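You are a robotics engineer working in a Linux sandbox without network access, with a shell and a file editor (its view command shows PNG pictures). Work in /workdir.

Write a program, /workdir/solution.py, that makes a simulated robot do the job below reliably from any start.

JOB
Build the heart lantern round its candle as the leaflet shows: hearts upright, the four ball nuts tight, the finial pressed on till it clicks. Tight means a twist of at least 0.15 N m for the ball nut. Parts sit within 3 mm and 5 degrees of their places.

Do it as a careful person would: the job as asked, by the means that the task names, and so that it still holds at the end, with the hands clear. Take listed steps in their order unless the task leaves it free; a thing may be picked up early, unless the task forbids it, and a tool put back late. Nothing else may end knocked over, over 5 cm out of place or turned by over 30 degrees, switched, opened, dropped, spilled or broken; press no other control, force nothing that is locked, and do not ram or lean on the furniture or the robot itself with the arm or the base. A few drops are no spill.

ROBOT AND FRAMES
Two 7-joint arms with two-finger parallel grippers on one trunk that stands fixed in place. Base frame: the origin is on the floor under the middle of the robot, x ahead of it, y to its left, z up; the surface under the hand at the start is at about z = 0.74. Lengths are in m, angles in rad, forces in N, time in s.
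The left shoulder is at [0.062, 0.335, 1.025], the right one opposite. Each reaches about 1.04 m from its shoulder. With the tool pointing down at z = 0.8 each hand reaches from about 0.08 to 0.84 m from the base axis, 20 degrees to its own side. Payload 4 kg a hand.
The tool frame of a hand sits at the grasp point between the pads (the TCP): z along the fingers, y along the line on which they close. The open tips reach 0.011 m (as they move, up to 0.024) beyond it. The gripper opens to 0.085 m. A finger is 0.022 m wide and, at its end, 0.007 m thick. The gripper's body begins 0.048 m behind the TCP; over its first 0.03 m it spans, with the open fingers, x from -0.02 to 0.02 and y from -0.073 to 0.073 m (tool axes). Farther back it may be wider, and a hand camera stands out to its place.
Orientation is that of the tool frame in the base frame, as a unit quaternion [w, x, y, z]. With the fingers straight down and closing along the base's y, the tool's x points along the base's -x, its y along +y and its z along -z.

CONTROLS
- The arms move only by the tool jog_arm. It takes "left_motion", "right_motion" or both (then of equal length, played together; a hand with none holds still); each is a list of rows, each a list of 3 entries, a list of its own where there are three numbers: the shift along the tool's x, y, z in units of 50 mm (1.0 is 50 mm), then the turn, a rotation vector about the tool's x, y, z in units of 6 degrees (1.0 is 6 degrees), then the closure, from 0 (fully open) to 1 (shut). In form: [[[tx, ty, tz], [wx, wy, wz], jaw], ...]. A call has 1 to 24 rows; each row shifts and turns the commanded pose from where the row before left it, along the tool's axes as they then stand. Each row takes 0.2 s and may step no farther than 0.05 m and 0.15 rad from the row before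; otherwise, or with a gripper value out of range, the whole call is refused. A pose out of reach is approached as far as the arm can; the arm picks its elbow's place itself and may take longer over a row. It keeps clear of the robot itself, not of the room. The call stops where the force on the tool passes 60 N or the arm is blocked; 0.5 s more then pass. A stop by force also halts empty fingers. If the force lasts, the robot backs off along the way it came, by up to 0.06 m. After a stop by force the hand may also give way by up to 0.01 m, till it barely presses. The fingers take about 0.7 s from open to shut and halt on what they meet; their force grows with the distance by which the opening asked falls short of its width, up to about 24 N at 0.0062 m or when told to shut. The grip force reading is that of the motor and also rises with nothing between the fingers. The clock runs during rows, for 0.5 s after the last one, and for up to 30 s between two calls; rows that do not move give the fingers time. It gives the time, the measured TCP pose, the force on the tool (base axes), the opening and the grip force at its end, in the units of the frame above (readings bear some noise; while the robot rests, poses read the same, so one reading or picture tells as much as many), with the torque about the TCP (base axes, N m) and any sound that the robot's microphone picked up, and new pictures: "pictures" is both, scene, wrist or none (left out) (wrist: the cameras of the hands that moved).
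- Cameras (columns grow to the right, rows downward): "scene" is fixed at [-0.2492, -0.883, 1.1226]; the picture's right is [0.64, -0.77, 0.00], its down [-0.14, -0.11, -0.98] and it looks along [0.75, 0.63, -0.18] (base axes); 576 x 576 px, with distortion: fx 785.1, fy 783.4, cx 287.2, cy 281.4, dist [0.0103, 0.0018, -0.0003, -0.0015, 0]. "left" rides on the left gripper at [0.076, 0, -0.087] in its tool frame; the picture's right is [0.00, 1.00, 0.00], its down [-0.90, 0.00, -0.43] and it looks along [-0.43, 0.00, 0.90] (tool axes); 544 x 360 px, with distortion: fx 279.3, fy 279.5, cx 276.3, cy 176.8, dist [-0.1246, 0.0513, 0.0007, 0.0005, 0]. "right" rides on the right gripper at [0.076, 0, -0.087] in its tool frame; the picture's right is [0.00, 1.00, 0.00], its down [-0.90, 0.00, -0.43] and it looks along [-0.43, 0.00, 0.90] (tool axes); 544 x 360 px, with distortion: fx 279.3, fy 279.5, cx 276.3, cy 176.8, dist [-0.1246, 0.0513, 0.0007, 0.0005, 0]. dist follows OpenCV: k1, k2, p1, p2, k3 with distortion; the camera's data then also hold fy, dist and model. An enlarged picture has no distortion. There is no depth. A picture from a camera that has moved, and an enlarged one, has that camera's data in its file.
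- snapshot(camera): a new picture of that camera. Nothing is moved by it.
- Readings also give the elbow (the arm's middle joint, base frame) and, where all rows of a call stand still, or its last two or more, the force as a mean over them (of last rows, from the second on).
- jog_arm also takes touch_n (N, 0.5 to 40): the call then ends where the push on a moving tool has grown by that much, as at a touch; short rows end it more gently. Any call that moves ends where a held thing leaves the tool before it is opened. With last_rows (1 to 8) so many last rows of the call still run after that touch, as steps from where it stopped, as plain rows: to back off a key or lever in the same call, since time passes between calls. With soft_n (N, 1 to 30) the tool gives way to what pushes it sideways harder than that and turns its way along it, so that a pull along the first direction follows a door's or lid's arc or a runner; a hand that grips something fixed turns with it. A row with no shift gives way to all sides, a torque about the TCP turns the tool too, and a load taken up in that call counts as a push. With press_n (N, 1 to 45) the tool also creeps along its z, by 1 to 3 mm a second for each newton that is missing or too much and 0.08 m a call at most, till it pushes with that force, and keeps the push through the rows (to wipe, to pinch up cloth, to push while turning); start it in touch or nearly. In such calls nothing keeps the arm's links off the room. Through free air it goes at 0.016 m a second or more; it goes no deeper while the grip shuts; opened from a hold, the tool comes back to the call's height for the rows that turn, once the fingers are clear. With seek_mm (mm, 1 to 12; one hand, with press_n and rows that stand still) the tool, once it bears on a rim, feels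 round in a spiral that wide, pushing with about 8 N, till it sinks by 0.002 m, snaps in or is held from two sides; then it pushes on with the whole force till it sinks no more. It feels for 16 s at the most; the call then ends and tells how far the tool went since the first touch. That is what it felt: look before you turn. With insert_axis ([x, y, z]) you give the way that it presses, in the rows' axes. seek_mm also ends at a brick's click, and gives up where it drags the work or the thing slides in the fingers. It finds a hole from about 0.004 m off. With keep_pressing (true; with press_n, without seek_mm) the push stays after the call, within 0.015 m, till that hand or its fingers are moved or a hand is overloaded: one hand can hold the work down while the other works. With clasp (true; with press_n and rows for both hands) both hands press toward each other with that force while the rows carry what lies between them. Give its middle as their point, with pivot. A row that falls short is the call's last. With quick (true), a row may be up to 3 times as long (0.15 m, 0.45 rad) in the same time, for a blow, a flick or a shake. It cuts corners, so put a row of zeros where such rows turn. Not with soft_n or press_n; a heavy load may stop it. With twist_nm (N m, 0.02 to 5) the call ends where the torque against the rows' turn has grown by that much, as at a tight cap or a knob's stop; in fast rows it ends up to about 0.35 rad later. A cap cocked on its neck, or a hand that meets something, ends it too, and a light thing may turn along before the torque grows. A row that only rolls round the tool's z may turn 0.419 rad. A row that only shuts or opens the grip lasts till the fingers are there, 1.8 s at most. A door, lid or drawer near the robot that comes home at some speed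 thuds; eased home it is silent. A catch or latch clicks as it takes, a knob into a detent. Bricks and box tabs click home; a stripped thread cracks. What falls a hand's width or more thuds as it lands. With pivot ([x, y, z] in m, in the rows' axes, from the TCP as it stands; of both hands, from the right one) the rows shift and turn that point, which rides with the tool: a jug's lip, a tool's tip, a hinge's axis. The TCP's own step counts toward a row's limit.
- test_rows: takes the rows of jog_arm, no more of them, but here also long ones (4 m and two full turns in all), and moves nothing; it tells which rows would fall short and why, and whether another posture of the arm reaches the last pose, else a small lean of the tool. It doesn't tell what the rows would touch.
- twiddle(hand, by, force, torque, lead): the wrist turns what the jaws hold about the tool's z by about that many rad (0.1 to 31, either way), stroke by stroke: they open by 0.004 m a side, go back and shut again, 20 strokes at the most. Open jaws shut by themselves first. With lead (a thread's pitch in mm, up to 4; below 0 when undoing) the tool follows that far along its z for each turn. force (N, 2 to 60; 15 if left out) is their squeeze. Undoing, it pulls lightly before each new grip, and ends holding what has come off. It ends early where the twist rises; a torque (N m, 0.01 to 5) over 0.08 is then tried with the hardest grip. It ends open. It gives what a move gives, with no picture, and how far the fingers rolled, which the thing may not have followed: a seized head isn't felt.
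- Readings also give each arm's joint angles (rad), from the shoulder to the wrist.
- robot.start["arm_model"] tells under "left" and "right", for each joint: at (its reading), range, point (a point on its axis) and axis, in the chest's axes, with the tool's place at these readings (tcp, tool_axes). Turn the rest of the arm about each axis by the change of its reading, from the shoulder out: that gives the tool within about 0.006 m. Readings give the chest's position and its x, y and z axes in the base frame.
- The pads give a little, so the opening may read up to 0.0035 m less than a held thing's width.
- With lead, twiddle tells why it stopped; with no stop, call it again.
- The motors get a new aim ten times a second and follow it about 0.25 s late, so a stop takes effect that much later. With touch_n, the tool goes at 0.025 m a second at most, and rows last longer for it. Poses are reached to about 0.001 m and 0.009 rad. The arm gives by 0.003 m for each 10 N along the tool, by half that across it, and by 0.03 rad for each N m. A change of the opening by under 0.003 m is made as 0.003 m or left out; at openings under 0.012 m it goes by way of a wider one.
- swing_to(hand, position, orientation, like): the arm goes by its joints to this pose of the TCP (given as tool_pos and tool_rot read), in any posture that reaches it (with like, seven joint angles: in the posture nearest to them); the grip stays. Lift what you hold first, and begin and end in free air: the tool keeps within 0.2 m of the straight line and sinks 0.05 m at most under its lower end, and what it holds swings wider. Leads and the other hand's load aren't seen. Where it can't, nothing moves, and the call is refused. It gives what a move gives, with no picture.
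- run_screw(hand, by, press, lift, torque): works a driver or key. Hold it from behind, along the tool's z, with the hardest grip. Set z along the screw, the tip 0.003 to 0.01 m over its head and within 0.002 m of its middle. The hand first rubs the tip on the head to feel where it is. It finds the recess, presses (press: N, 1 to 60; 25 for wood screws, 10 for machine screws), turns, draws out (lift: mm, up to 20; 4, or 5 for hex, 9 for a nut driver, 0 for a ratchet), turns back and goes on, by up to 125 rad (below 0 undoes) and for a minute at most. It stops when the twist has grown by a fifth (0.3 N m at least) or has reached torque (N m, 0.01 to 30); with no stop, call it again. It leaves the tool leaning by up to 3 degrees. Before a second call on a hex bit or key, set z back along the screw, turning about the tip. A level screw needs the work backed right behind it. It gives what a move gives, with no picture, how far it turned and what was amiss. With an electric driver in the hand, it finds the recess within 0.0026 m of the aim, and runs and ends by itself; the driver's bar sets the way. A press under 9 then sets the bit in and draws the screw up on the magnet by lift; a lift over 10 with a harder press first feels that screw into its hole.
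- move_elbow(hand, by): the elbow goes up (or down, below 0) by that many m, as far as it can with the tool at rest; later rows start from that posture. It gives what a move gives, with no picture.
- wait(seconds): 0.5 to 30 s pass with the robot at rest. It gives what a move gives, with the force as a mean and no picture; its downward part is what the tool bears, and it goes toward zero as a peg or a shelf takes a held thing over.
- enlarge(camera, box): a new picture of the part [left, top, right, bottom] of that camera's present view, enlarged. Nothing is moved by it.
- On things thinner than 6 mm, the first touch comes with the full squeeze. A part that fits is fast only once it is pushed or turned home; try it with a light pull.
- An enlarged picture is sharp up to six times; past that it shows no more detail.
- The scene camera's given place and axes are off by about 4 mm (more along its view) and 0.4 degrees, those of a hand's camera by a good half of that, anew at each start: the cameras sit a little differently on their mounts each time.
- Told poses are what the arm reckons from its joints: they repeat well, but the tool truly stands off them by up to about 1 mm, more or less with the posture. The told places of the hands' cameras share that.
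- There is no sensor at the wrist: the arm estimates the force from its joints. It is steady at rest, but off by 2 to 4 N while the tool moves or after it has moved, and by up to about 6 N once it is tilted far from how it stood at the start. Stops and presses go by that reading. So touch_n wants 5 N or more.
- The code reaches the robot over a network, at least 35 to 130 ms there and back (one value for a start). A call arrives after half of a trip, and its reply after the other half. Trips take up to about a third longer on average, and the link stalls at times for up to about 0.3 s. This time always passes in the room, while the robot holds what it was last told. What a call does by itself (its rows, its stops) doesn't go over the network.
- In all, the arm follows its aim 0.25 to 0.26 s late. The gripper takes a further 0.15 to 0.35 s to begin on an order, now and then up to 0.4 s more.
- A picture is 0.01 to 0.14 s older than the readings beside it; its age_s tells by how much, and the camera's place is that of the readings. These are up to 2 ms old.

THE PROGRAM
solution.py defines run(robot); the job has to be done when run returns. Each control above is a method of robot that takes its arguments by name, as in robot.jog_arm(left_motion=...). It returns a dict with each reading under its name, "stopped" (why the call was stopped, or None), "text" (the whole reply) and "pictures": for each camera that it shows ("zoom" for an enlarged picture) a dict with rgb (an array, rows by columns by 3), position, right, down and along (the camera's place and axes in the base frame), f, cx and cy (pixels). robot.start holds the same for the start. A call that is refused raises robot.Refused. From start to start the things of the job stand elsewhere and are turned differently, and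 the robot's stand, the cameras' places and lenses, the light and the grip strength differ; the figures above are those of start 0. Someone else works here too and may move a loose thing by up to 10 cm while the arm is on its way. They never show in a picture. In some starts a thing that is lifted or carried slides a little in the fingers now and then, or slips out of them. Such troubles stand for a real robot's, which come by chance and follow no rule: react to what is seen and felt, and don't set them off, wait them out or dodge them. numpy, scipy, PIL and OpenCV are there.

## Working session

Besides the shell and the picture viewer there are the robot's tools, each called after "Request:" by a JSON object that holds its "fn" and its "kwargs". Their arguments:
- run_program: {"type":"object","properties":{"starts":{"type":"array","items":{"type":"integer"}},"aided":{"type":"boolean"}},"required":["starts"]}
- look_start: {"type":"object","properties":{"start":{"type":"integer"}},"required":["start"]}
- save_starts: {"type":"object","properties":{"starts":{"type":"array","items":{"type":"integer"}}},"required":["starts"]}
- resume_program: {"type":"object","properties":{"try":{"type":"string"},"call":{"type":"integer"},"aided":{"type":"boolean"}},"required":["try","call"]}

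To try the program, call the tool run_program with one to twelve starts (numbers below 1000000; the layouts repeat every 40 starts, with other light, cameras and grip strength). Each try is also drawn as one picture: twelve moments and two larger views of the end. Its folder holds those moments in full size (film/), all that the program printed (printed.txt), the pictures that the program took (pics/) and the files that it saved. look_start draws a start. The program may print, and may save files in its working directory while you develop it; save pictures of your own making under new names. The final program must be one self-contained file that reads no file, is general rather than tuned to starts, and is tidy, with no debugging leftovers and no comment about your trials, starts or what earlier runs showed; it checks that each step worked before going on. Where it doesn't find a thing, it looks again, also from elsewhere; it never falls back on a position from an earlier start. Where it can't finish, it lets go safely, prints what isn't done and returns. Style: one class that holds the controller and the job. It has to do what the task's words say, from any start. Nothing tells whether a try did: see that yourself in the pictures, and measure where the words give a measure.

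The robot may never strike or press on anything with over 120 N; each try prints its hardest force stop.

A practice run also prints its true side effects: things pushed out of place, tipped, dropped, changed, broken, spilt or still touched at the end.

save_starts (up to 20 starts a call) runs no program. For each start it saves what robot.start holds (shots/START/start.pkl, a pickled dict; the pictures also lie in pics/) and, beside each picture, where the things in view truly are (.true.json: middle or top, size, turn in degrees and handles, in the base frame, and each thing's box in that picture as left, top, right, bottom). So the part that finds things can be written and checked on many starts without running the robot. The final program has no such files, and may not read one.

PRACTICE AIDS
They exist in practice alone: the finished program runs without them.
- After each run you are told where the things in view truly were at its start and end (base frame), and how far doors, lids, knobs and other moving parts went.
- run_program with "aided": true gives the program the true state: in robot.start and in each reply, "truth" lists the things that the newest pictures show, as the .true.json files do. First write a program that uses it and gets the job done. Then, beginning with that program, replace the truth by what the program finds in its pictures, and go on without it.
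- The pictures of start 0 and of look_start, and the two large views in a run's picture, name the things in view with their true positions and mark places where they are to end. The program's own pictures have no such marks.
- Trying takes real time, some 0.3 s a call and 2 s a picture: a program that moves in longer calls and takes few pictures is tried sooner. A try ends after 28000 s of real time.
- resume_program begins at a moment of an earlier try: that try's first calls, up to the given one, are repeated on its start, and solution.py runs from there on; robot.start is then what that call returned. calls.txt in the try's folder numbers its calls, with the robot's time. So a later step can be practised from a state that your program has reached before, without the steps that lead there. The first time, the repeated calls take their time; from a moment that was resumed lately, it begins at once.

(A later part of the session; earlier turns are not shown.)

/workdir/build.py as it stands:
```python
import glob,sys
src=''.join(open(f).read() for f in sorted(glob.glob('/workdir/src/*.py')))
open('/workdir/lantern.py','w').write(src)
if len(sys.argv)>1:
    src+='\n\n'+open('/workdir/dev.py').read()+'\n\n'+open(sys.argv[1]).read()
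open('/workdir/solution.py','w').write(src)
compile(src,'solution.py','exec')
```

```bash
cd /workdir && python3 build.py && cp -r src src_042 && wc -l solution.py && awk 'length>120' solution.py | wc -l && grep -n "print(\|open(\|pickle\|truth\|^class \|^def run" solution.py; python3 -m pyflakes solution.py 2>&1 | head; cat src/75_panel.py src/80_top.py
```

```text
2014 solution.py
0
396:class Trouble(Exception):
400:class Slip(Trouble):
404:class Stuck(Trouble):
407:class LanternBuilder:
2006:                print(f"Stopped because {trouble}. Not done: {', '.join(name for name, *_ in self.steps())}.")
2009:            print("The lantern is built.")
2013:def run(robot):
python3.13: No module named pyflakes

    # ------------------------------------------------------------ a fallen panel

    def rim_plan(self, panel):
        """The best way to take a fallen panel by its rim: (hand, hold), or None if no part of it stands free."""
        options, body = [], self.body(RIM_OPENING)
        for (x, z), swing in product(RIM, ALL_ROUND - np.pi):
            if abs(x + 32 * np.sin(swing)) < 50.5 and abs(z - 64 + 32 * np.cos(swing)) < 64:
                continue
            for flip, lean, hand in product((0, np.pi), (0, 15 * DEG, 30 * DEG), HANDS):
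                hold = rim_hold(x, z, swing, flip, np.copysign(lean, -panel.pose[2, 1]))
                pose = panel.pose @ hold
                if pose[2, 2] < -0.2 and all(self.reaches(hand, near) for near in (
                        pose, backed(pose, 0.05), raised(pose, 0.09))):
                    options.append((self.strain(hand, pose) + 0.3 * lean + 0.1 * abs(swing) + 0.2 * (hand == "right"),
                                    hand, hold))
        best = (np.inf, None)
        for cost, hand, hold in sorted(options, key=lambda option: option[0]):
            if cost < best[0]:
                room = self.clearance([backed(panel.pose @ hold, way) for way in (0, 0.025, 0.05)], body, [panel], 0.01)
                if room > 0.004 and cost + 50 * (0.01 - room) < best[0]:
                    best = (cost + 50 * (0.01 - room), (hand, hold))
        return best[1]

    def way_to_edge(self, panel):
        """Poses in which a fallen panel slides round all that stands about, till it juts over the table's front edge.
        It turns away from tall things, where the open hand has room."""
        cell, middle, flat = 0.01, middle_of(panel.kind, panel.pose)[:3, 3], abs(panel.pose[2, 1]) > 0.995
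        xs, ys = self.front + 0.016 + np.arange(-9, 55) * cell, middle[1] + span(0.55, cell)
        yaws = span(110 * DEG * flat, 10 * DEG)
        points, taken = lattice(xs, ys, TABLE + np.array([0.012, 0.034, 0.06])), 0
        for without, weight in (([panel], 0.3), ([panel, *self.all("nut", "finial")], 5)):
            room = np.min([distance(points, *obstacle) for obstacle in self.obstacles(without)[1:]], 0)
            room = room.reshape(len(xs), -1, 3)
            taken += weight * ((room < 0.002) + 0.05 * np.clip(1 - room / 0.02, 0, 1)).sum(-1)
        face, toll = (apply(panel.pose, skin(panel.kind)) - middle) / cell, []
        for yaw in yaws:
            shape = np.zeros((19, 19))
            cv2.fillConvexPoly(shape, cv2.convexHull(np.int32(np.rint(apply(frame(yaw=yaw), face)[:, 1::-1] + 9))), 1)
            toll.append(np.maximum(cv2.filter2D(taken, -1, shape)[9:], 0) + 0.01)
        toll, moves = np.array(toll), lattice(*[(-1, 0, 1)] * 3)
        turning = 4 + 1.2 * np.maximum(10 - distance_transform_edt(room[..., 2] > 0.002)[9:], 0)
        lengths = np.hypot(moves[:, 1], moves[:, 2]).reshape(3, 3, 3)
        cost = np.full(toll.shape, 1e9)
        cost[:, 0, abs(ys) < 0.3] = toll[:, 0, abs(ys) < 0.3]
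        for _ in range(90):
            slid, turned = (grey_erosion(cost, structure=-part, mode="nearest") for part in (lengths[:1], lengths))
            cost = np.minimum(cost, np.minimum(slid, turned + turning) + toll)
        cost, way = np.pad(cost, 1, constant_values=np.inf), []
        a, x, y = len(yaws) // 2, abs(xs[9:] - middle[0]).argmin(), len(ys) // 2
        for _ in range(12 if flat else 6):
            onward = (cost[a:a + 3, x:x + 3, y:y + 3] + lengths).ravel() + turning[x, y] * abs(moves[:, 0])
            a, x, y = moves[onward.argmin()] + (a, x, y)
            way.append(frame([xs[x + 9], ys[y], middle[2]], yaw=yaws[a]) @ frame(-middle) @ panel.pose)
        return way

    def press_plan(self, hand, panel, changes, width):
        """Where fingers so wide apart best press on a fallen panel, and through how many of the changes
        of its pose the hand then has room."""
        face, body, options = middle_of(panel.kind, panel.pose), self.body(width), []
        places = lattice([0], [0], (-0.051, 0.051)) if width else lattice(span(0.025, 0.025), [0], span(0.025, 0.025))
        for point, yaw in product(apply(face, places), QUARTERS[1::2] if width else ALL_ROUND[::2]):
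            pose = downward(point + tip_reach(width) * UP, yaw_of(face) + yaw)
            poses = [self.leaned(hand, raised(pose, 0.04))] + [
                self.leaned(hand, raised(change @ pose, 0.012)) for change in [np.eye(4), *changes]]
            rooms = np.array([self.clearance([pose], body, [panel], 0.012) for pose in poses])
            count = int(np.cumprod(rooms > 0.005).sum())
            strain = max(self.strain(hand, pose) for pose in (poses[1], poses[count - 1]))
            options.append((0.1 * count + 40 * rooms[:count].min(initial=0.012) * (count > 2) - 9 * (count < 3) - strain
                            - 5 * (apart(pose, face) + pose[2, 3]) + 3 * pose[0, 3], pose, count - 2))
        return max(options, key=lambda option: option[0])[1:]

    def drag(self, panel):
        """Presses on a fallen panel and slides it some way toward the table's front edge: with shut fingers
        on its middle or, if it has to turn, with open fingers on two of its corners."""
        way = self.way_to_edge(panel)
        for thing in self.all("nut", "finial"):
            if min(distance(apply(thing.pose, skin(thing.kind)), pose, *PANEL).min() for pose in way) < 0.01:
                self.put_aside(thing)
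        changes = [pose @ inverse(panel.pose) for pose in way]
        straight = int(np.cumprod([abs(yaw_of(change)) < DEG for change in changes]).sum())
        hand = self.free_hand(middle_of(panel.kind, panel.pose)[:2, 3])
        width, force = OPENING, 14
        pose, count = self.press_plan(hand, panel, changes, width)
        if count <= straight:
            width, force = 0, 8
            pose, count = self.press_plan(hand, panel, changes[:straight or 3], width)
        if count < 1:
            raise Stuck("there is no room to slide a fallen panel")
        self.jaw[hand] = 1 - width / OPENING
        self.travel(hand, raised(pose, 0.04))
        self.feel(hand, self.leaned(hand, raised(pose, -0.02)), 6)
        self.follow(hand, [self.aim[hand]], rest=3, press_n=force)
        path = [self.aim[hand]] + [self.leaned(hand, change @ self.aim[hand]) for change in changes[:count]]
        self.follow(hand, [blend(a, b, part) for a, b in zip(path, path[1:]) for part in (0.5, 1)], press_n=force)
        self.move(hand, raised(self.aim[hand], 0.04))
        panel.pose = way[count - 1]
        self.recover(panel)
        if apart(*(middle_of(panel.kind, pose) for pose in (panel.pose, way[count - 1]))) > 0.02:
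            self.recover(self.landmark())

    def lift_by_rim(self, panel):
        """Slides a fallen panel till part of its rim stands free, and lifts it by that."""
        for _ in range(12):
            if plan := self.rim_plan(panel):
                break
            self.drag(panel)
        else:
            raise Stuck("a fallen panel couldn't be got at")
        hand, hold = plan
        pose = panel.pose @ hold
        self.use(hand)
        self.jaw[hand] = 1 - RIM_OPENING / OPENING
        self.travel(hand, backed(pose, 0.05))
        if self.feel(hand, pose) > 0.005:
            self.move(hand, backed(pose, 0.05))
            panel.lost = True
            raise Trouble("the fingers didn't get round a fallen panel")
        self.set_jaw(hand, 0)
        panel.grip, self.held[hand] = inverse(settled(panel.kind, hold)), panel
        self.move(hand, raised(pose, 0.09), step=0.006)

    def walk_round(self, hand):
        """Stands the held panel on an edge; the fingers open a little and slide on round its rim, toward its top."""
        panel = self.held[hand]
        hold = inverse(panel.grip)
        swing, flip = np.arctan2(-hold[0, 2], -hold[2, 2]), np.pi * (hold[1, 1] < 0)
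        side, quarter = np.sign(swing), int(np.ceil(abs(swing) / (90 * DEG) - 0.56))
        x, z, swing, height = ((0, 91, 0, 64), (26, 104, 45, 50.5), (26, 24, 135, 64))[quarter]
        stance = frame(height * MM * UP, turn([0, -side * quarter * np.pi / 2, 0])) @ frame(-0.064 * UP)
        onward = rim_hold(side * x, z, side * swing * DEG, flip)
        goal = self.spreads(panel, stance, [hold], [onward], hand=hand)[0]
        self.carry(hand, raised(goal, 0.025))
        self.feel(hand, raised(goal, -0.015) @ hold, 5)
        self.set_jaw(hand, 0.016)
        self.move(hand, raised(goal @ hold, max((goal @ (onward - hold))[2, 3], 0)), step=0.006)
        self.move(hand, goal @ onward, step=0.008, rest=1)
        self.set_jaw(hand, 0)
        panel.grip = inverse(settled(panel.kind, inverse(goal) @ self.look(hand).tool))
        if quarter == 0:
            self.inspect(hand, slides=(0.5, 15, 2))
        panel.pose = goal
        self.move(hand, raised(self.aim[hand], 0.03), step=0.01)

    # ------------------------------------------------------------ the nuts

    def round_views(self, nut):
        """Three tool poses round a nut from which the left hand sees it."""
        place = nut.pose[:3, 3] + 0.07 * UP
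        way = place - self.shoulder["left"]
        return [downward(place, np.arctan2(way[1], way[0]) + np.pi + swing) for swing in (-2.1, 0, 2.1)]

    def find_hole(self, views, middles):
        """The direction in which a nut's hole faces, or None if none of the pictures shows it."""
        ways, sums, counts = ball(1000, 1500), 0, 0
        rings = np.array([[disc(radius, 9, count=8) @ align(UP, way).T for radius in (1.6, 5.2)] for way in ways])
        for view, middle in zip(views, middles):
            sight = view.eye[:3, 3] - middle
            facing = ways @ sight > 0.3 * np.linalg.norm(sight)
            pixels = self.project(view, middle + rings)
            red = map_coordinates(self.layers(view, "any")[0], pixels.T[::-1], order=1, mode="nearest").T
            sums += facing * (1 - red[:, 0].mean(1) / np.maximum(np.quantile(red[:, 1], 0.2, axis=1), 1))
            counts += facing
        darkness = sums / np.maximum(counts, 1) + 0.03 * counts
        return ways[darkness.argmax()] if darkness.max() > 0.42 else None

    def examine(self, nut):
        """Looks at a nut from three sides and notes how it lies."""
        poses = self.round_views(nut)
        room = self.clearance(poses, self.body(0.04), [nut])
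        if room < 0.02 or not all(self.reaches("left", pose) for pose in poses):
            self.put_aside(nut)
        self.use("left")
        self.jaw["left"], views, middles = 1 - 0.04 / OPENING, [], []
        for pose in self.round_views(nut):
            self.approach("left", pose)
            if not views:
                self.spot("left", nut, 0.028)
            views.append(self.spot("left", nut, 0.006))
            middles.append(nut.pose[:3, 3])
        hole, middle = self.find_hole(views, middles), np.mean(middles, 0)
        lie = STANCES["nut"] if hole is None else frame(yaw=np.arctan2(hole[1], hole[0])) @ tipped(np.arccos(-hole[2]))
        nut.pose = frame([*middle[:2], self.surface(middle)]) @ lie

    def stand_up(self, nut):
        """Brings a nut to stand on its flat. It falls onto it from under 35 degrees, and else rolls hole up."""
        for _ in range(10):
            self.examine(nut)
            tilt = tilt_of(nut.pose)
            if tilt < DEG:
                return
            step = min(tilt, 102 * DEG) if tilt < 133 * DEG else tilt - 112 * DEG
            hold = (frame(rotation=turn([0, tilt, 0])) @ downward([0, 0, 0], np.pi, -0.56 * step)
                    @ frame([0.0009 * step, 0, 0.0037 - tip_reach(0.024)]))
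            self.turn_over(nut, tipped(tilt), raised(tipped(tilt - step), 0.002), [hold])
        raise Stuck("a nut couldn't be stood on its flat")

    def twist(self, hand, by, torque):
        """Turns the nut between the fingers; gives how far, and whether the twist rose to the torque."""
        reply = self.call("twiddle", hand=hand, by=by, force=15, torque=torque, lead=1.0)
        self.aim[hand], self.jaw[hand] = self.tool(hand), 1 - self.width(hand) / OPENING
        return reply.get("fingers rolled", 0), "rose to the torque" in (reply["stopped"] or "")

    def find_stud(self, hand, seat):
        """Where the nut's middle has to go, from a close picture of its stud."""
        pose = raised(self.one("base").pose @ seat, -0.009)
        view = self.look_at(hand, apply(pose, OUTLINES["stud"][0][0][0]))
        pose, share = self.fit([view], OUTLINES["stud"], pose, (2, 2, 0, 0, 0, 0), reach=0.003)
        if share < 0.45:
            raise Trouble("a stud isn't where it should be")
        return apply(pose, 0.009 * UP)

    def set_on_stud(self, hand, seat):
        """Sets the held nut on the end of its stud; gives the nut's pose once it is run down."""
        base, nut = self.one("base"), self.held[hand]
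        goal = min((base.pose @ seat @ frame(yaw=yaw) for yaw in ALL_ROUND),
                   key=lambda goal: abs(self.posture(hand, goal @ inverse(nut.grip))[6] + 1.2))
        for _ in range(4):
            self.carry(hand, raised(goal, 0.033))
            self.spot(hand, self.landmark())
            goal[:3, 3] = self.find_stud(hand, seat)
            home = self.steer(hand, goal, self.line_up(hand, goal, 0.033), (0.018, 0.013, 0.01), 0.0005)
            self.feel(hand, raised(home, -0.003), 5)
            pose = self.inspect(hand)
            if apart(pose, goal) < 0.0025 and 0.002 < (pose - goal)[2, 3] < 0.01:
                return frame([*pose[:2, 3], goal[2, 3]])
            self.move(hand, raised(home, 0.02), step=0.005)
        raise Trouble("a nut couldn't be set on its stud")

    def run_down(self, hand, nut, goal):
        """Turns a nut till it bears on the roof; the hand is set on it afresh between the spells of turning."""
        turned = 0
        for by in (6, 13, 13, 8, 4, 4, 4, 4):
            rolled, rose = self.twist(hand, by, 0.06)
            turned, self.held[hand] = turned + rolled, None
            if rose and turned > 25:
                return self.release(hand, 0.04)
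            rest = max(0.0058 - turned * MM / (2 * np.pi), 0)
            if self.width(hand) < 0.02:
                self.release(hand, 0.04)
                nut.pose = raised(goal, rest)
                self.spot(hand, nut, 0.004)
            hold = pinch(0.009, 0.024, yaw_of(self.tool(hand)) + np.pi, 0)
            self.move(hand, raised(goal @ hold, rest / 2), step=0.006)
        self.release(hand, 0.04)
        raise Stuck("a nut didn't run down its stud")

    def fit_nut(self, corner):
        """Runs the nearest loose nut down the stud at a corner."""
        base, hand = self.one("base"), "left"
        nut = min((nut for nut in self.all("nut") if not nut.built), key=lambda nut: apart(nut.pose, base.pose))
        seat = frame([*np.array(CORNERS[corner]) * MM, 0.165])
        self.stand_up(nut)
        self.stage(nut, STANCES["nut"], NUT_HOLDS, 0.33)
        self.take(hand, nut, [base.pose @ seat @ frame(yaw=yaw) for yaw in ALL_ROUND], NUT_HOLDS)
        self.run_down(hand, nut, self.set_on_stud(hand, seat))
        self.build_in(nut, seat)

    def tighten(self, corner):
        """Tightens a nut while the other hand holds the lantern by the opposite one."""
        nut, opposite = self.seated("nut", corner), self.seated("nut", corner - 2)
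        hand = "left" if nut.pose[1, 3] > opposite.pose[1, 3] else "right"
        helper, outward = OTHER[hand], np.pi / 2 if hand == "left" else -np.pi / 2
        self.use(helper)
        self.grasp(helper, opposite, [opposite.pose], [pinch(0.009, 0.024, outward + swing, 25 * DEG)
                                                       for swing in (0, -0.3, 0.3)])
        self.grasp(hand, nut, [nut.pose], NUT_HOLDS)
        tight = any(self.twist(hand, 1.5, torque)[1] for torque in (0.22, 0.22, 0.19, 0.17))
        self.release(hand)
        self.release(helper)
        if not tight:
            raise Trouble("a nut didn't come tight")

    # ------------------------------------------------------------ the finial

    def meeting(self, thing, holds):
        """A pose for a thing, low over the table, at which both hands have reach and room for their holds."""
        across = holds[1][:3, 2] - holds[0][:3, 2]
        level, options = align(across, [0, 1, 0]), []
        for y, z, roll, pitch in product(span(0.24, 0.06), (0.84, 0.88, 0.93, 1.0, 1.06), (-0.17, 0, 0.17), ALL_ROUND):
            pose = frame(rotation=turn([roll, 0, 0]) @ turn([0, pitch, 0]) @ level)
            pose[:3, 3] = [max(self.front + 0.13, 0.52), y, z] - apply(pose, holds[1][:3, 3])
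            tools = [pose @ hold for hold in holds]
            if max(tool[2, 2] for tool in tools) < 0.1 and all(map(self.reaches, HANDS, tools)):
                options.append((2 * z + 0.2 * abs(roll) + sum(tool[2, 2] for tool in tools) / 4
                                + sum(map(self.strain, HANDS, tools)), pose))
        for _, pose in sorted(options, key=lambda option: option[0]):
            if (self.clearance([pose], skin(thing.kind), [thing]) > 0.02
                    and not any(self.cramp(thing, pose, hold) for hold in holds)):
                return pose
        raise Stuck(f"there is no room to hand over the {thing.kind}")

    def hand_over(self, finial):
        """The left hand takes the finial by its lobes and offers its faces to the right hand."""
        giver = frame(rotation=STANCES["finial"][:3, :3].T) @ pinch(0.007, 0.035, -np.pi / 2, 0)
        taker = downward([0, 0, 0.006], np.pi)
        place = self.meeting(finial, (giver, taker))
        self.stage(finial, STANCES["finial"], [giver])
        self.take("left", finial, [place], [giver])
        self.carry("left", place)
        pose = self.inspect("left", more=[(FINIAL, "any", 0)]) @ frame([0, 0.001, 0]) @ taker
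        self.jaw["right"] = 1 - 0.028 / OPENING
        self.travel("right", pose @ frame(-0.04 * UP))
        if self.feel("right", pose) > 0.003 or abs(self.set_jaw("right", 0) - 0.013) > 0.003:
            self.release("right", 0.028)
            raise Trouble("the finial couldn't be handed over")
        grip = inverse(self.tool("right")) @ self.tool("left") @ finial.grip
        self.release("left")
        finial.grip, self.held["right"] = frame(grip[:3, 3] * [1, 0, 1], taker[:3, :3].T), finial

    def fit_finial(self):
        """Sets the finial in the roof, its heart along the red panels, and presses till it clicks."""
        base, finial, hand = self.one("base"), self.one("finial"), "right"
        if self.held[hand] is not finial:
            self.hand_over(finial)
        self.use(hand)
        seat = min((frame([0, 0, 0.211], yaw=yaw) for yaw in QUARTERS[1::2]),
                   key=lambda seat: self.strain(hand, base.pose @ seat @ inverse(finial.grip)))
        self.sounds = ""
        self.insert(hand, seat, 0.01, 6)
        for force in (18, 26, 32, 38, 45, 45):
            self.follow(hand, [self.aim[hand]], rest=9, press_n=force)
            if clicked := "snap" in self.sounds or "click" in self.sounds:
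                break
        self.move(hand, raised(self.aim[hand], 0.002))
        self.release(hand, 0.03)
        if not clicked:
            raise Stuck("the finial didn't click")
```

Request:
{"fn": "run_program", "kwargs": {"starts": [20,21,22,23,24,25,26,27,28,29,30,31], "aided": false}}

```text
start 20: the program ran to its end; ended at 1747 s after 581 calls; force stops 0; side effects: none; picture: runs/043_start20/film.png
truly, at the start (base frame, m): lantern base middle [0.655, -0.058, 0.749], turned 128.0 degrees; corner post middle [0.763, 0.389, 0.821], turned -91.0 degrees; red heart panel middle [0.788, -0.276, 0.807], turned -97.0 degrees; corner post middle [0.762, 0.331, 0.821], turned -91.0 degrees; pink heart panel middle [0.773, -0.403, 0.807], turned -97.0 degrees; corner post middle [0.762, 0.273, 0.821], turned -91.0 degrees; red heart panel middle [0.718, -0.397, 0.807], turned -97.0 degrees; corner post middle [0.761, 0.215, 0.821], turned -91.0 degrees; pink heart panel middle [0.733, -0.27, 0.807], turned -97.0 degrees; gold candle cup middle [0.667, 0.303, 0.769], turned -91.0 degrees; battery pillar candle middle [0.763, 0.097, 0.784], turned -61.0 degrees; lantern roof middle [0.595, -0.318, 0.787], turned -97.0 degrees; ball nut middle [0.588, 0.282, 0.766], turned 10.0 degrees; ball nut middle [0.696, 0.097, 0.751], turned 156.0 degrees; ball nut middle [0.478, 0.33, 0.751], turned 54.0 degrees; ball nut middle [0.56, 0.119, 0.751], turned -17.0 degrees
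truly, at the end (base frame, m): lantern base middle [0.533, -0.002, 0.749], turned 89.0 degrees; corner post middle [0.478, 0.053, 0.824], turned 86.0 degrees; red heart panel middle [0.478, -0.002, 0.822], turned -90.0 degrees; corner post middle [0.589, 0.052, 0.824], turned -4.0 degrees; pink heart panel middle [0.534, 0.053, 0.822], turned -180.0 degrees; corner post middle [0.588, -0.058, 0.824], turned -94.0 degrees; corner post middle [0.477, -0.057, 0.824], turned 176.0 degrees; pink heart panel middle [0.533, -0.057, 0.822], turned 0.0 degrees; gold candle cup middle [0.533, -0.003, 0.759], turned -91.0 degrees; battery pillar candle middle [0.533, -0.003, 0.793], turned -91.0 degrees; lantern roof middle [0.533, -0.002, 0.905], turned -90.0 degrees; ball nut middle [0.588, -0.058, 0.907], turned 60.0 degrees; ball nut middle [0.477, -0.057, 0.907], turned -129.0 degrees; ball nut middle [0.588, 0.052, 0.907], turned 90.0 degrees; ball nut middle [0.478, 0.053, 0.907], turned 62.0 degrees; heart finial middle [0.533, -0.002, 0.936], turned 91.0 degrees
The lantern is built.

start 21: the program ran to its end; ended at 1752 s after 577 calls; force stops 0; side effects: none; picture: runs/043_start21/film.png
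truly, at the start (base frame, m): lantern base middle [0.653, -0.086, 0.749], turned 74.0 degrees; corner post middle [0.701, 0.292, 0.821], turned -92.0 degrees; red heart panel middle [0.734, -0.346, 0.807], turned -97.0 degrees; corner post middle [0.699, 0.234, 0.821], turned -92.0 degrees; pink heart panel middle [0.718, -0.473, 0.807], turned -97.0 degrees; corner post middle [0.697, 0.176, 0.821], turned -92.0 degrees; red heart panel middle [0.664, -0.466, 0.807], turned -97.0 degrees; corner post middle [0.695, 0.118, 0.821], turned -92.0 degrees; pink heart panel middle [0.68, -0.339, 0.807], turned -97.0 degrees; gold candle cup middle [0.603, 0.208, 0.769], turned -92.0 degrees; battery pillar candle middle [0.606, 0.288, 0.799], turned -92.0 degrees; lantern roof middle [0.541, -0.386, 0.787], turned -97.0 degrees; ball nut middle [0.414, 0.295, 0.751], turned 154.0 degrees; ball nut middle [0.476, 0.266, 0.766], turned 75.0 degrees; ball nut middle [0.467, -0.083, 0.751], turned -10.0 degrees; ball nut middle [0.444, 0.362, 0.751], turned -10.0 degrees
truly, at the end (base frame, m): lantern base middle [0.491, -0.008, 0.749], turned 88.0 degrees; corner post middle [0.438, 0.048, 0.824], turned 85.0 degrees; red heart panel middle [0.436, -0.007, 0.822], turned -91.0 degrees; corner post middle [0.548, 0.045, 0.824], turned -3.0 degrees; pink heart panel middle [0.493, 0.047, 0.822], turned 178.0 degrees; corner post middle [0.544, -0.065, 0.824], turned -95.0 degrees; red heart panel middle [0.546, -0.01, 0.822], turned 89.0 degrees; corner post middle [0.435, -0.061, 0.824], turned 175.0 degrees; pink heart panel middle [0.489, -0.063, 0.822], turned -1.0 degrees; gold candle cup middle [0.492, -0.009, 0.759], turned -94.0 degrees; battery pillar candle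 middle [0.491, -0.008, 0.793], turned -124.0 degrees; lantern roof middle [0.491, -0.009, 0.905], turned -92.0 degrees; ball nut middle [0.548, 0.044, 0.907], turned -133.0 degrees; ball nut middle [0.435, -0.061, 0.907], turned 129.0 degrees; ball nut middle [0.544, -0.065, 0.907], turned 93.0 degrees; ball nut middle [0.438, 0.048, 0.907], turned 43.0 degrees
The lantern is built.

start 22: the program ran to its end; ended at 1800 s after 600 calls; force stops 0; side effects: none; picture: runs/043_start22/film.png
truly, at the start (base frame, m): lantern base middle [0.597, -0.015, 0.749], turned 41.0 degrees; corner post middle [0.645, 0.387, 0.821], turned -90.0 degrees; red heart panel middle [0.671, -0.225, 0.807], turned -85.0 degrees; corner post middle [0.645, 0.329, 0.821], turned -90.0 degrees; pink heart panel middle [0.681, -0.353, 0.807], turned -85.0 degrees; corner post middle [0.645, 0.271, 0.821], turned -90.0 degrees; red heart panel middle [0.626, -0.357, 0.807], turned -85.0 degrees; corner post middle [0.645, 0.213, 0.821], turned -90.0 degrees; pink heart panel middle [0.616, -0.23, 0.807], turned -85.0 degrees; gold candle cup middle [0.55, 0.3, 0.769], turned -90.0 degrees; battery pillar candle middle [0.722, 0.414, 0.784], turned -86.0 degrees; lantern roof middle [0.49, -0.304, 0.787], turned -85.0 degrees; ball nut middle [0.392, 0.262, 0.751], turned 116.0 degrees; ball nut middle [0.591, 0.141, 0.751], turned 13.0 degrees; ball nut middle [0.648, 0.164, 0.751], turned -101.0 degrees; ball nut middle [0.369, 0.416, 0.751], turned 51.0 degrees
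truly, at the end (base frame, m): lantern base middle [0.498, 0.0, 0.749], turned -1.0 degrees; corner post middle [0.444, 0.056, 0.824], turned 85.0 degrees; corner post middle [0.554, 0.053, 0.824], turned -5.0 degrees; pink heart panel middle [0.499, 0.055, 0.822], turned 179.0 degrees; corner post middle [0.551, -0.057, 0.824], turned -95.0 degrees; corner post middle [0.441, -0.054, 0.824], turned 175.0 degrees; pink heart panel middle [0.496, -0.055, 0.822], turned -1.0 degrees; gold candle cup middle [0.498, -0.001, 0.759], turned -92.0 degrees; battery pillar candle middle [0.498, -0.002, 0.793], turned -114.0 degrees; lantern roof middle [0.497, -0.001, 0.905], turned -91.0 degrees; ball nut middle [0.551, -0.057, 0.907], turned 171.0 degrees; ball nut middle [0.554, 0.053, 0.907], turned 100.0 degrees; ball nut middle [0.441, -0.054, 0.907], turned 57.0 degrees; ball nut middle [0.444, 0.056, 0.907], turned 107.0 degrees; heart finial middle [0.497, -0.001, 0.936], turned 89.0 degrees; panel board middle [0.552, -0.299, 0.755], turned -85.0 degrees
The lantern is built.

start 23: the program ran to its end; ended at 1939 s after 647 calls; force stops 0; side effects: none; picture: runs/043_start23/film.png
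truly, at the start (base frame, m): lantern base middle [0.655, -0.06, 0.749], turned 75.0 degrees; corner post middle [0.745, 0.387, 0.821], turned -90.0 degrees; red heart panel middle [0.762, -0.275, 0.807], turned -90.0 degrees; corner post middle [0.745, 0.329, 0.821], turned -90.0 degrees; pink heart panel middle [0.763, -0.403, 0.807], turned -90.0 degrees; corner post middle [0.745, 0.271, 0.821], turned -90.0 degrees; red heart panel middle [0.708, -0.404, 0.807], turned -90.0 degrees; corner post middle [0.745, 0.213, 0.821], turned -90.0 degrees; pink heart panel middle [0.707, -0.276, 0.807], turned -90.0 degrees; gold candle cup middle [0.65, 0.3, 0.769], turned -90.0 degrees; battery pillar candle middle [0.821, 0.392, 0.784], turned -92.0 degrees; lantern roof middle [0.576, -0.34, 0.787], turned -90.0 degrees; ball nut middle [0.654, 0.447, 0.751], turned -29.0 degrees; ball nut middle [0.682, 0.099, 0.751], turned -57.0 degrees; ball nut middle [0.572, 0.468, 0.751], turned -160.0 degrees; ball nut middle [0.466, 0.366, 0.751], turned 2.0 degrees
truly, at the end (base frame, m): lantern base middle [0.531, 0.001, 0.749], turned 88.0 degrees; corner post middle [0.478, 0.057, 0.824], turned 85.0 degrees; red heart panel middle [0.476, 0.002, 0.822], turned -91.0 degrees; corner post middle [0.588, 0.054, 0.824], turned -4.0 degrees; pink heart panel middle [0.533, 0.056, 0.822], turned 179.0 degrees; corner post middle [0.585, -0.056, 0.824], turned -95.0 degrees; red heart panel middle [0.586, -0.001, 0.822], turned 89.0 degrees; corner post middle [0.475, -0.052, 0.824], turned 175.0 degrees; pink heart panel middle [0.529, -0.054, 0.822], turned -1.0 degrees; gold candle cup middle [0.532, 0.0, 0.759], turned -92.0 degrees; battery pillar candle middle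 [0.531, 0.0, 0.793], turned 177.0 degrees; lantern roof middle [0.53, 0.001, 0.905], turned -92.0 degrees; ball nut middle [0.588, 0.054, 0.907], turned -35.0 degrees; ball nut middle [0.475, -0.052, 0.907], turned 14.0 degrees; ball nut middle [0.478, 0.057, 0.907], turned -122.0 degrees; ball nut middle [0.585, -0.056, 0.907], turned 55.0 degrees
The lantern is built.

start 24: the program ran to its end; ended at 243 s after 193 calls; force stops 0; side effects: none; picture: runs/043_start24/film.png
truly, at the start (base frame, m): lantern base middle [0.637, -0.02, 0.749], turned 4.0 degrees; corner post middle [0.695, 0.387, 0.821], turned -90.0 degrees; red heart panel middle [0.724, -0.242, 0.807], turned -84.0 degrees; corner post middle [0.695, 0.329, 0.821], turned -90.0 degrees; pink heart panel middle [0.737, -0.369, 0.807], turned -84.0 degrees; corner post middle [0.695, 0.271, 0.821], turned -90.0 degrees; red heart panel middle [0.682, -0.375, 0.807], turned -84.0 degrees; corner post middle [0.695, 0.213, 0.821], turned -90.0 degrees; pink heart panel middle [0.669, -0.247, 0.807], turned -84.0 degrees; gold candle cup middle [0.6, 0.3, 0.769], turned -90.0 degrees; battery pillar candle middle [0.6, 0.38, 0.799], turned -90.0 degrees; lantern roof middle [0.544, -0.325, 0.787], turned -84.0 degrees; ball nut middle [0.697, 0.478, 0.751], turned 43.0 degrees; ball nut middle [0.534, 0.451, 0.751], turned -154.0 degrees; ball nut middle [0.655, 0.098, 0.751], turned -109.0 degrees; ball nut middle [0.437, 0.403, 0.751], turned -84.0 degrees
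truly, at the end (base frame, m): lantern base middle [0.637, -0.02, 0.749], turned 4.0 degrees; corner post middle [0.695, 0.387, 0.821], turned -90.0 degrees; red heart panel middle [0.724, -0.242, 0.807], turned -84.0 degrees; corner post middle [0.695, 0.329, 0.821], turned -90.0 degrees; pink heart panel middle [0.737, -0.369, 0.807], turned -84.0 degrees; corner post middle [0.695, 0.271, 0.821], turned -90.0 degrees; red heart panel middle [0.682, -0.375, 0.807], turned -84.0 degrees; corner post middle [0.695, 0.213, 0.821], turned -90.0 degrees; pink heart panel middle [0.669, -0.247, 0.807], turned -84.0 degrees; gold candle cup middle [0.6, 0.3, 0.769], turned -90.0 degrees; battery pillar candle middle [0.6, 0.38, 0.799], turned -90.0 degrees; lantern roof middle [0.544, -0.325, 0.787], turned -84.0 degrees; ball nut middle [0.697, 0.478, 0.751], turned 43.0 degrees; ball nut middle [0.534, 0.451, 0.751], turned -154.0 degrees; ball nut middle [0.655, 0.098, 0.751], turned -109.0 degrees; ball nut middle [0.437, 0.403, 0.751], turned -84.0 degrees
Stopped because the left hand didn't get to its place. Not done: finding the parts, the base, the cup, the candle, post 1, post 2, post 3, post 4, red panel 1, red panel 2, pink panel 1, pink panel 2, the roof, nut 1, nut 2, nut 3, nut 4, tightening nut 1, tightening nut 2, tightening nut 3, tightening nut 4, the finial.

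start 25: the program ran to its end; ended at 390 s after 270 calls; force stops 0; side effects: none; picture: runs/043_start25/film.png
truly, at the start (base frame, m): lantern base middle [0.603, -0.085, 0.749], turned -86.0 degrees; corner post middle [0.666, 0.364, 0.821], turned -88.0 degrees; red heart panel middle [0.654, -0.322, 0.807], turned -81.0 degrees; corner post middle [0.668, 0.306, 0.821], turned -88.0 degrees; pink heart panel middle [0.673, -0.449, 0.807], turned -81.0 degrees; corner post middle [0.669, 0.248, 0.821], turned -88.0 degrees; red heart panel middle [0.618, -0.457, 0.807], turned -81.0 degrees; corner post middle [0.671, 0.19, 0.821], turned -88.0 degrees; pink heart panel middle [0.599, -0.33, 0.807], turned -81.0 degrees; gold candle cup middle [0.573, 0.274, 0.769], turned -88.0 degrees; battery pillar candle middle [0.578, 0.061, 0.784], turned 155.0 degrees; lantern roof middle [0.478, -0.414, 0.787], turned -81.0 degrees; ball nut middle [0.367, 0.321, 0.751], turned 59.0 degrees; ball nut middle [0.367, 0.038, 0.751], turned -140.0 degrees; ball nut middle [0.528, 0.379, 0.766], turned 55.0 degrees; ball nut middle [0.667, 0.02, 0.751], turned 90.0 degrees
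truly, at the end (base frame, m): lantern base middle [0.489, -0.008, 0.749], turned -89.0 degrees; corner post middle [0.666, 0.364, 0.821], turned -88.0 degrees; red heart panel middle [0.654, -0.322, 0.807], turned -81.0 degrees; corner post middle [0.668, 0.306, 0.821], turned -88.0 degrees; pink heart panel middle [0.673, -0.449, 0.807], turned -81.0 degrees; corner post middle [0.669, 0.248, 0.821], turned -88.0 degrees; red heart panel middle [0.618, -0.457, 0.807], turned -81.0 degrees; corner post middle [0.671, 0.19, 0.821], turned -88.0 degrees; pink heart panel middle [0.599, -0.33, 0.807], turned -81.0 degrees; gold candle cup middle [0.471, -0.096, 0.766], turned -45.0 degrees; battery pillar candle middle [0.478, 0.211, 0.799], turned 170.0 degrees; lantern roof middle [0.478, -0.414, 0.787], turned -81.0 degrees; ball nut middle [0.367, 0.321, 0.751], turned 59.0 degrees; ball nut middle [0.418, 0.431, 0.751], turned -80.0 degrees; ball nut middle [0.528, 0.379, 0.766], turned 55.0 degrees; ball nut middle [0.478, 0.31, 0.766], turned 165.0 degrees
Stopped because the cup wasn't found again. Not done: the cup, the candle, post 1, post 2, post 3, post 4, red panel 1, red panel 2, pink panel 1, pink panel 2, the roof, nut 1, nut 2, nut 3, nut 4, tightening nut 1, tightening nut 2, tightening nut 3, tightening nut 4, the finial.

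start 26: the program ran to its end; ended at 1805 s after 604 calls; force stops 0; side effects: none; picture: runs/043_start26/film.png
truly, at the start (base frame, m): lantern base middle [0.561, 0.047, 0.749], turned -75.0 degrees; corner post middle [0.608, 0.44, 0.821], turned -88.0 degrees; red heart panel middle [0.674, -0.254, 0.807], turned -100.0 degrees; corner post middle [0.61, 0.382, 0.821], turned -88.0 degrees; pink heart panel middle [0.651, -0.38, 0.807], turned -100.0 degrees; corner post middle [0.612, 0.324, 0.821], turned -88.0 degrees; red heart panel middle [0.597, -0.37, 0.807], turned -100.0 degrees; corner post middle [0.613, 0.266, 0.821], turned -88.0 degrees; pink heart panel middle [0.62, -0.244, 0.807], turned -100.0 degrees; gold candle cup middle [0.516, 0.35, 0.769], turned -88.0 degrees; battery pillar candle middle [0.7, 0.159, 0.784], turned -112.0 degrees; lantern roof middle [0.479, -0.283, 0.787], turned -100.0 degrees; ball nut middle [0.361, 0.129, 0.751], turned -9.0 degrees; ball nut middle [0.425, 0.176, 0.751], turned 156.0 degrees; ball nut middle [0.412, 0.36, 0.766], turned 171.0 degrees; ball nut middle [0.526, 0.167, 0.751], turned -20.0 degrees
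truly, at the end (base frame, m): lantern base middle [0.493, 0.011, 0.749], turned -92.0 degrees; corner post middle [0.44, 0.068, 0.824], turned 84.0 degrees; red heart panel middle [0.438, 0.012, 0.822], turned -92.0 degrees; corner post middle [0.55, 0.063, 0.824], turned -6.0 degrees; pink heart panel middle [0.495, 0.065, 0.822], turned 178.0 degrees; corner post middle [0.545, -0.047, 0.824], turned -95.0 degrees; red heart panel middle [0.548, 0.008, 0.822], turned -92.0 degrees; corner post middle [0.435, -0.042, 0.824], turned 174.0 degrees; pink heart panel middle [0.49, -0.044, 0.822], turned -2.0 degrees; gold candle cup middle [0.493, 0.011, 0.759], turned -180.0 degrees; battery pillar candle middle [0.492, 0.011, 0.793], turned -144.0 degrees; lantern roof middle [0.492, 0.011, 0.905], turned -93.0 degrees; ball nut middle [0.55, 0.063, 0.907], turned 92.0 degrees; ball nut middle [0.545, -0.047, 0.907], turned -119.0 degrees; ball nut middle [0.44, 0.068, 0.907], turned -133.0 degrees; ball nut middle [0.435, -0.042, 0.907], turned 3.0 degrees
The lantern is built.

start 27: the program ran to its end; ended at 1831 s after 612 calls; force stops 0; side effects: none; picture: runs/043_start27/film.png
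truly, at the start (base frame, m): lantern base middle [0.607, -0.072, 0.749], turned -124.0 degrees; corner post middle [0.745, 0.337, 0.821], turned -90.0 degrees; red heart panel middle [0.775, -0.301, 0.807], turned -93.0 degrees; corner post middle [0.745, 0.279, 0.821], turned -90.0 degrees; pink heart panel middle [0.769, -0.429, 0.807], turned -93.0 degrees; corner post middle [0.745, 0.221, 0.821], turned -90.0 degrees; red heart panel middle [0.714, -0.426, 0.807], turned -93.0 degrees; corner post middle [0.745, 0.163, 0.821], turned -90.0 degrees; pink heart panel middle [0.72, -0.298, 0.807], turned -93.0 degrees; gold candle cup middle [0.65, 0.25, 0.769], turned -90.0 degrees; battery pillar candle middle [0.625, 0.066, 0.784], turned 164.0 degrees; lantern roof middle [0.585, -0.355, 0.787], turned -93.0 degrees; ball nut middle [0.8, 0.135, 0.751], turned 170.0 degrees; ball nut middle [0.73, 0.096, 0.751], turned 153.0 degrees; ball nut middle [0.65, 0.157, 0.766], turned 112.0 degrees; ball nut middle [0.522, 0.395, 0.751], turned -148.0 degrees
truly, at the end (base frame, m): lantern base middle [0.529, 0.002, 0.749], turned -92.0 degrees; corner post middle [0.476, 0.058, 0.824], turned 84.0 degrees; red heart panel middle [0.474, 0.004, 0.822], turned -91.0 degrees; corner post middle [0.586, 0.055, 0.824], turned -5.0 degrees; pink heart panel middle [0.531, 0.057, 0.822], turned 179.0 degrees; corner post middle [0.582, -0.055, 0.824], turned -95.0 degrees; red heart panel middle [0.584, 0.0, 0.822], turned 89.0 degrees; corner post middle [0.472, -0.051, 0.824], turned 176.0 degrees; pink heart panel middle [0.527, -0.053, 0.822], turned -1.0 degrees; gold candle cup middle [0.529, 0.001, 0.759], turned -92.0 degrees; battery pillar candle middle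 [0.53, 0.001, 0.793], turned 162.0 degrees; lantern roof middle [0.529, 0.003, 0.905], turned -92.0 degrees; ball nut middle [0.586, 0.055, 0.907], turned -107.0 degrees; ball nut middle [0.582, -0.055, 0.907], turned -96.0 degrees; ball nut middle [0.472, -0.051, 0.907], turned 178.0 degrees; ball nut middle [0.476, 0.058, 0.907], turned -173.0 degrees
The lantern is built.

start 28: the program ran to its end; ended at 1865 s after 677 calls; force stops 0; side effects: none; picture: runs/043_start28/film.png
truly, at the start (base frame, m): lantern base middle [0.648, -0.011, 0.749], turned 75.0 degrees; corner post middle [0.713, 0.435, 0.821], turned -85.0 degrees; red heart panel middle [0.713, -0.263, 0.807], turned -88.0 degrees; corner post middle [0.717, 0.377, 0.821], turned -85.0 degrees; pink heart panel middle [0.718, -0.391, 0.807], turned -88.0 degrees; corner post middle [0.722, 0.319, 0.821], turned -85.0 degrees; red heart panel middle [0.663, -0.393, 0.807], turned -88.0 degrees; corner post middle [0.727, 0.261, 0.821], turned -85.0 degrees; pink heart panel middle [0.658, -0.265, 0.807], turned -88.0 degrees; gold candle cup middle [0.625, 0.34, 0.769], turned -85.0 degrees; battery pillar candle middle [0.618, 0.42, 0.799], turned -85.0 degrees; lantern roof middle [0.528, -0.334, 0.787], turned -88.0 degrees; ball nut middle [0.427, 0.396, 0.751], turned 140.0 degrees; ball nut middle [0.563, 0.427, 0.766], turned 24.0 degrees; ball nut middle [0.586, 0.132, 0.751], turned 26.0 degrees; ball nut middle [0.422, 0.047, 0.751], turned -84.0 degrees
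truly, at the end (base frame, m): lantern base middle [0.491, 0.001, 0.749], turned 89.0 degrees; corner post middle [0.437, 0.057, 0.824], turned 85.0 degrees; corner post middle [0.547, 0.055, 0.824], turned -4.0 degrees; pink heart panel middle [0.492, 0.056, 0.822], turned 179.0 degrees; corner post middle [0.545, -0.055, 0.824], turned -95.0 degrees; corner post middle [0.435, -0.053, 0.824], turned 176.0 degrees; pink heart panel middle [0.49, -0.054, 0.822], turned -1.0 degrees; gold candle cup middle [0.491, 0.0, 0.759], turned -177.0 degrees; battery pillar candle middle [0.492, 0.0, 0.793], turned -146.0 degrees; lantern roof middle [0.49, 0.001, 0.905], turned -91.0 degrees; ball nut middle [0.547, 0.055, 0.907], turned -164.0 degrees; ball nut middle [0.437, 0.057, 0.907], turned 154.0 degrees; ball nut middle [0.435, -0.053, 0.907], turned 81.0 degrees; ball nut middle [0.545, -0.055, 0.907], turned 20.0 degrees; heart finial middle [0.779, 0.197, 0.747], turned -105.0 degrees; panel board middle [0.59, -0.332, 0.755], turned -88.0 degrees
Stopped because there is no room or reach to take the finial. Not done: the finial.

start 29: the program ran to its end; ended at 640 s after 372 calls; force stops 0; side effects: lantern panel is still touched; picture: runs/043_start29/film.png
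truly, at the start (base frame, m): lantern base middle [0.59, 0.075, 0.749], turned -133.0 degrees; corner post middle [0.617, 0.5, 0.821], turned -77.0 degrees; red heart panel middle [0.665, -0.127, 0.807], turned -81.0 degrees; corner post middle [0.63, 0.444, 0.821], turned -77.0 degrees; pink heart panel middle [0.686, -0.253, 0.807], turned -81.0 degrees; corner post middle [0.644, 0.387, 0.821], turned -77.0 degrees; red heart panel middle [0.632, -0.262, 0.807], turned -81.0 degrees; corner post middle [0.657, 0.331, 0.821], turned -77.0 degrees; pink heart panel middle [0.61, -0.136, 0.807], turned -81.0 degrees; gold candle cup middle [0.545, 0.394, 0.769], turned -77.0 degrees; battery pillar candle middle [0.526, 0.471, 0.799], turned -77.0 degrees; lantern roof middle [0.491, -0.221, 0.787], turned -81.0 degrees; ball nut middle [0.429, 0.572, 0.751], turned 115.0 degrees; ball nut middle [0.456, 0.367, 0.766], turned 24.0 degrees; ball nut middle [0.493, 0.586, 0.751], turned -103.0 degrees; ball nut middle [0.536, 0.209, 0.751], turned 57.0 degrees
truly, at the end (base frame, m): lantern base middle [0.489, 0.017, 0.749], turned -92.0 degrees; corner post middle [0.437, 0.074, 0.824], turned 88.0 degrees; red heart panel middle [0.594, -0.211, 1.031], turned -113.0 degrees; corner post middle [0.546, 0.07, 0.824], turned 0.0 degrees; pink heart panel middle [0.686, -0.253, 0.807], turned -81.0 degrees; corner post middle [0.543, -0.04, 0.824], turned -92.0 degrees; red heart panel middle [0.545, 0.016, 0.822], turned 88.0 degrees; corner post middle [0.449, -0.037, 0.83], turned 178.0 degrees; pink heart panel middle [0.61, -0.136, 0.807], turned -81.0 degrees; gold candle cup middle [0.489, 0.017, 0.759], turned -76.0 degrees; battery pillar candle middle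 [0.489, 0.017, 0.793], turned -143.0 degrees; lantern roof middle [0.491, -0.221, 0.787], turned -81.0 degrees; ball nut middle [0.429, 0.572, 0.751], turned 115.0 degrees; ball nut middle [0.449, 0.452, 0.766], turned 17.0 degrees; ball nut middle [0.493, 0.586, 0.751], turned -103.0 degrees; ball nut middle [0.407, 0.19, 0.751], turned 42.0 degrees
Stopped because there is no room or reach to take the post. Not done: post 1, red panel 2, pink panel 1, pink panel 2, the roof, nut 1, nut 2, nut 3, nut 4, tightening nut 1, tightening nut 2, tightening nut 3, tightening nut 4, the finial.

start 30: the program ran to its end; ended at 1753 s after 595 calls; force stops 0; side effects: none; picture: runs/043_start30/film.png
truly, at the start (base frame, m): lantern base middle [0.637, -0.098, 0.749], turned 80.0 degrees; corner post middle [0.733, 0.338, 0.821], turned -93.0 degrees; red heart panel middle [0.753, -0.285, 0.807], turned -83.0 degrees; corner post middle [0.73, 0.28, 0.821], turned -93.0 degrees; pink heart panel middle [0.768, -0.412, 0.807], turned -83.0 degrees; corner post middle [0.728, 0.222, 0.821], turned -93.0 degrees; red heart panel middle [0.713, -0.419, 0.807], turned -83.0 degrees; corner post middle [0.725, 0.164, 0.821], turned -93.0 degrees; pink heart panel middle [0.699, -0.291, 0.807], turned -83.0 degrees; gold candle cup middle [0.634, 0.255, 0.769], turned -93.0 degrees; battery pillar candle middle [0.571, 0.075, 0.784], turned 99.0 degrees; lantern roof middle [0.575, -0.37, 0.787], turned -83.0 degrees; ball nut middle [0.584, 0.406, 0.751], turned 93.0 degrees; ball nut middle [0.595, 0.175, 0.766], turned 37.0 degrees; ball nut middle [0.669, 0.055, 0.751], turned -160.0 degrees; ball nut middle [0.508, 0.087, 0.751], turned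 69.0 degrees
truly, at the end (base frame, m): lantern base middle [0.526, 0.001, 0.749], turned 89.0 degrees; corner post middle [0.472, 0.057, 0.824], turned 85.0 degrees; red heart panel middle [0.471, 0.002, 0.822], turned 90.0 degrees; corner post middle [0.582, 0.055, 0.824], turned -5.0 degrees; pink heart panel middle [0.528, 0.056, 0.822], turned 180.0 degrees; corner post middle [0.581, -0.055, 0.824], turned -94.0 degrees; red heart panel middle [0.581, 0.0, 0.822], turned 90.0 degrees; corner post middle [0.471, -0.053, 0.824], turned 176.0 degrees; pink heart panel middle [0.526, -0.054, 0.822], turned 0.0 degrees; gold candle cup middle [0.527, 0.001, 0.759], turned -94.0 degrees; battery pillar candle middle [0.527, 0.001, 0.793], turned 99.0 degrees; lantern roof middle [0.527, 0.002, 0.905], turned -91.0 degrees; ball nut middle [0.472, 0.057, 0.907], turned 85.0 degrees; ball nut middle [0.471, -0.053, 0.907], turned 105.0 degrees; ball nut middle [0.582, 0.055, 0.907], turned -91.0 degrees; ball nut middle [0.581, -0.055, 0.907], turned 120.0 degrees
The lantern is built.

start 31: the program ran to its end; ended at 1906 s after 659 calls; force stops 0; side effects: none; picture: runs/043_start31/film.png
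truly, at the start (base frame, m): lantern base middle [0.578, 0.088, 0.749], turned 180.0 degrees; corner post middle [0.666, 0.494, 0.821], turned -94.0 degrees; red heart panel middle [0.665, -0.144, 0.807], turned -83.0 degrees; corner post middle [0.662, 0.436, 0.821], turned -94.0 degrees; pink heart panel middle [0.68, -0.271, 0.807], turned -83.0 degrees; corner post middle [0.659, 0.378, 0.821], turned -94.0 degrees; red heart panel middle [0.626, -0.278, 0.807], turned -83.0 degrees; corner post middle [0.655, 0.32, 0.821], turned -94.0 degrees; pink heart panel middle [0.61, -0.151, 0.807], turned -83.0 degrees; gold candle cup middle [0.566, 0.413, 0.769], turned -94.0 degrees; battery pillar candle middle [0.571, 0.493, 0.799], turned -94.0 degrees; lantern roof middle [0.487, -0.23, 0.787], turned -83.0 degrees; ball nut middle [0.547, 0.222, 0.751], turned 79.0 degrees; ball nut middle [0.382, 0.322, 0.751], turned -173.0 degrees; ball nut middle [0.39, 0.49, 0.75], turned -26.0 degrees; ball nut middle [0.375, 0.098, 0.751], turned 141.0 degrees
truly, at the end (base frame, m): lantern base middle [0.504, 0.002, 0.749], turned 178.0 degrees; corner post middle [0.45, 0.059, 0.824], turned 84.0 degrees; red heart panel middle [0.448, 0.004, 0.822], turned -91.0 degrees; corner post middle [0.56, 0.055, 0.824], turned -6.0 degrees; pink heart panel middle [0.505, 0.057, 0.822], turned 178.0 degrees; corner post middle [0.557, -0.055, 0.825], turned -95.0 degrees; red heart panel middle [0.559, 0.0, 0.822], turned 89.0 degrees; corner post middle [0.447, -0.051, 0.825], turned 175.0 degrees; pink heart panel middle [0.501, -0.053, 0.822], turned -2.0 degrees; gold candle cup middle [0.504, 0.001, 0.759], turned 175.0 degrees; battery pillar candle middle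 [0.504, 0.001, 0.793], turned -156.0 degrees; lantern roof middle [0.503, 0.002, 0.905], turned -92.0 degrees; ball nut middle [0.447, -0.051, 0.907], turned 146.0 degrees; ball nut middle [0.557, -0.055, 0.907], turned -113.0 degrees; ball nut middle [0.45, 0.059, 0.907], turned 173.0 degrees; ball nut middle [0.56, 0.055, 0.907], turned -120.0 degrees
The lantern is built.
```

```bash
cd /workdir
for s in 24 25 28 29; do echo == $s; ls runs/043_start$s | head; ls runs/043_start$s/pics | wc -l; done; head -70 runs/043_start24/calls.txt | cut -c1-200
```

```text
== 24
calls.txt
film
film.png
pics
printed.txt
solution.py
66
== 25
calls.txt
film
film.png
pics
printed.txt
solution.py
128
== 28
calls.txt
film
film.png
pics
printed.txt
solution.py
302
== 29
calls.txt
film
film.png
pics
printed.txt
solution.py
186
1 5.4 s jog_arm
2 6.4 s jog_arm
3 7.5 s jog_arm
4 8.9 s jog_arm
5 14.2 s jog_arm
6 16.0 s jog_arm
7 16.1 s snapshot
8 18.2 s jog_arm
9 19.3 s jog_arm
10 19.4 s snapshot
11 21.6 s jog_arm
12 22.7 s jog_arm
13 23.7 s jog_arm
14 25.2 s jog_arm
15 25.3 s snapshot
16 26.2 s jog_arm
17 28.0 s jog_arm
18 28.1 s snapshot
19 29.0 s jog_arm
20 30.9 s jog_arm
21 31.8 s move_elbow
22 31.8 s snapshot
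23 37.6 s jog_arm
24 38.5 s move_elbow
25 39.3 s jog_arm
26 40.1 s move_elbow
27 41.0 s swing_to
28 41.8 s swing_to
29 42.5 s swing_to
30 43.3 s swing_to
31 44.1 s swing_to
32 44.8 s swing_to
33 47.4 s jog_arm
34 49.8 s move_elbow
35 51.1 s jog_arm
36 52.1 s jog_arm
37 53.6 s jog_arm
38 53.7 s snapshot
39 55.7 s jog_arm
40 56.9 s jog_arm
41 56.9 s snapshot
42 59.1 s jog_arm
43 60.2 s jog_arm
44 61.2 s jog_arm
45 62.8 s jog_arm
46 62.8 s snapshot
47 64.6 s jog_arm
48 65.8 s jog_arm
49 65.8 s snapshot
50 67.7 s jog_arm
51 68.5 s move_elbow
52 69.7 s jog_arm
53 70.5 s move_elbow
54 70.6 s snapshot
55 76.1 s jog_arm
56 77.0 s move_elbow
57 77.8 s jog_arm
58 78.7 s move_elbow
59 79.6 s swing_to
60 80.3 s swing_to
61 81.1 s swing_to
62 81.9 s swing_to
63 82.6 s swing_to
64 83.4 s swing_to
65 86.0 s jog_arm
66 88.7 s move_elbow
67 89.9 s jog_arm
68 90.9 s jog_arm
69 92.4 s jog_arm
70 92.5 s snapshot
```

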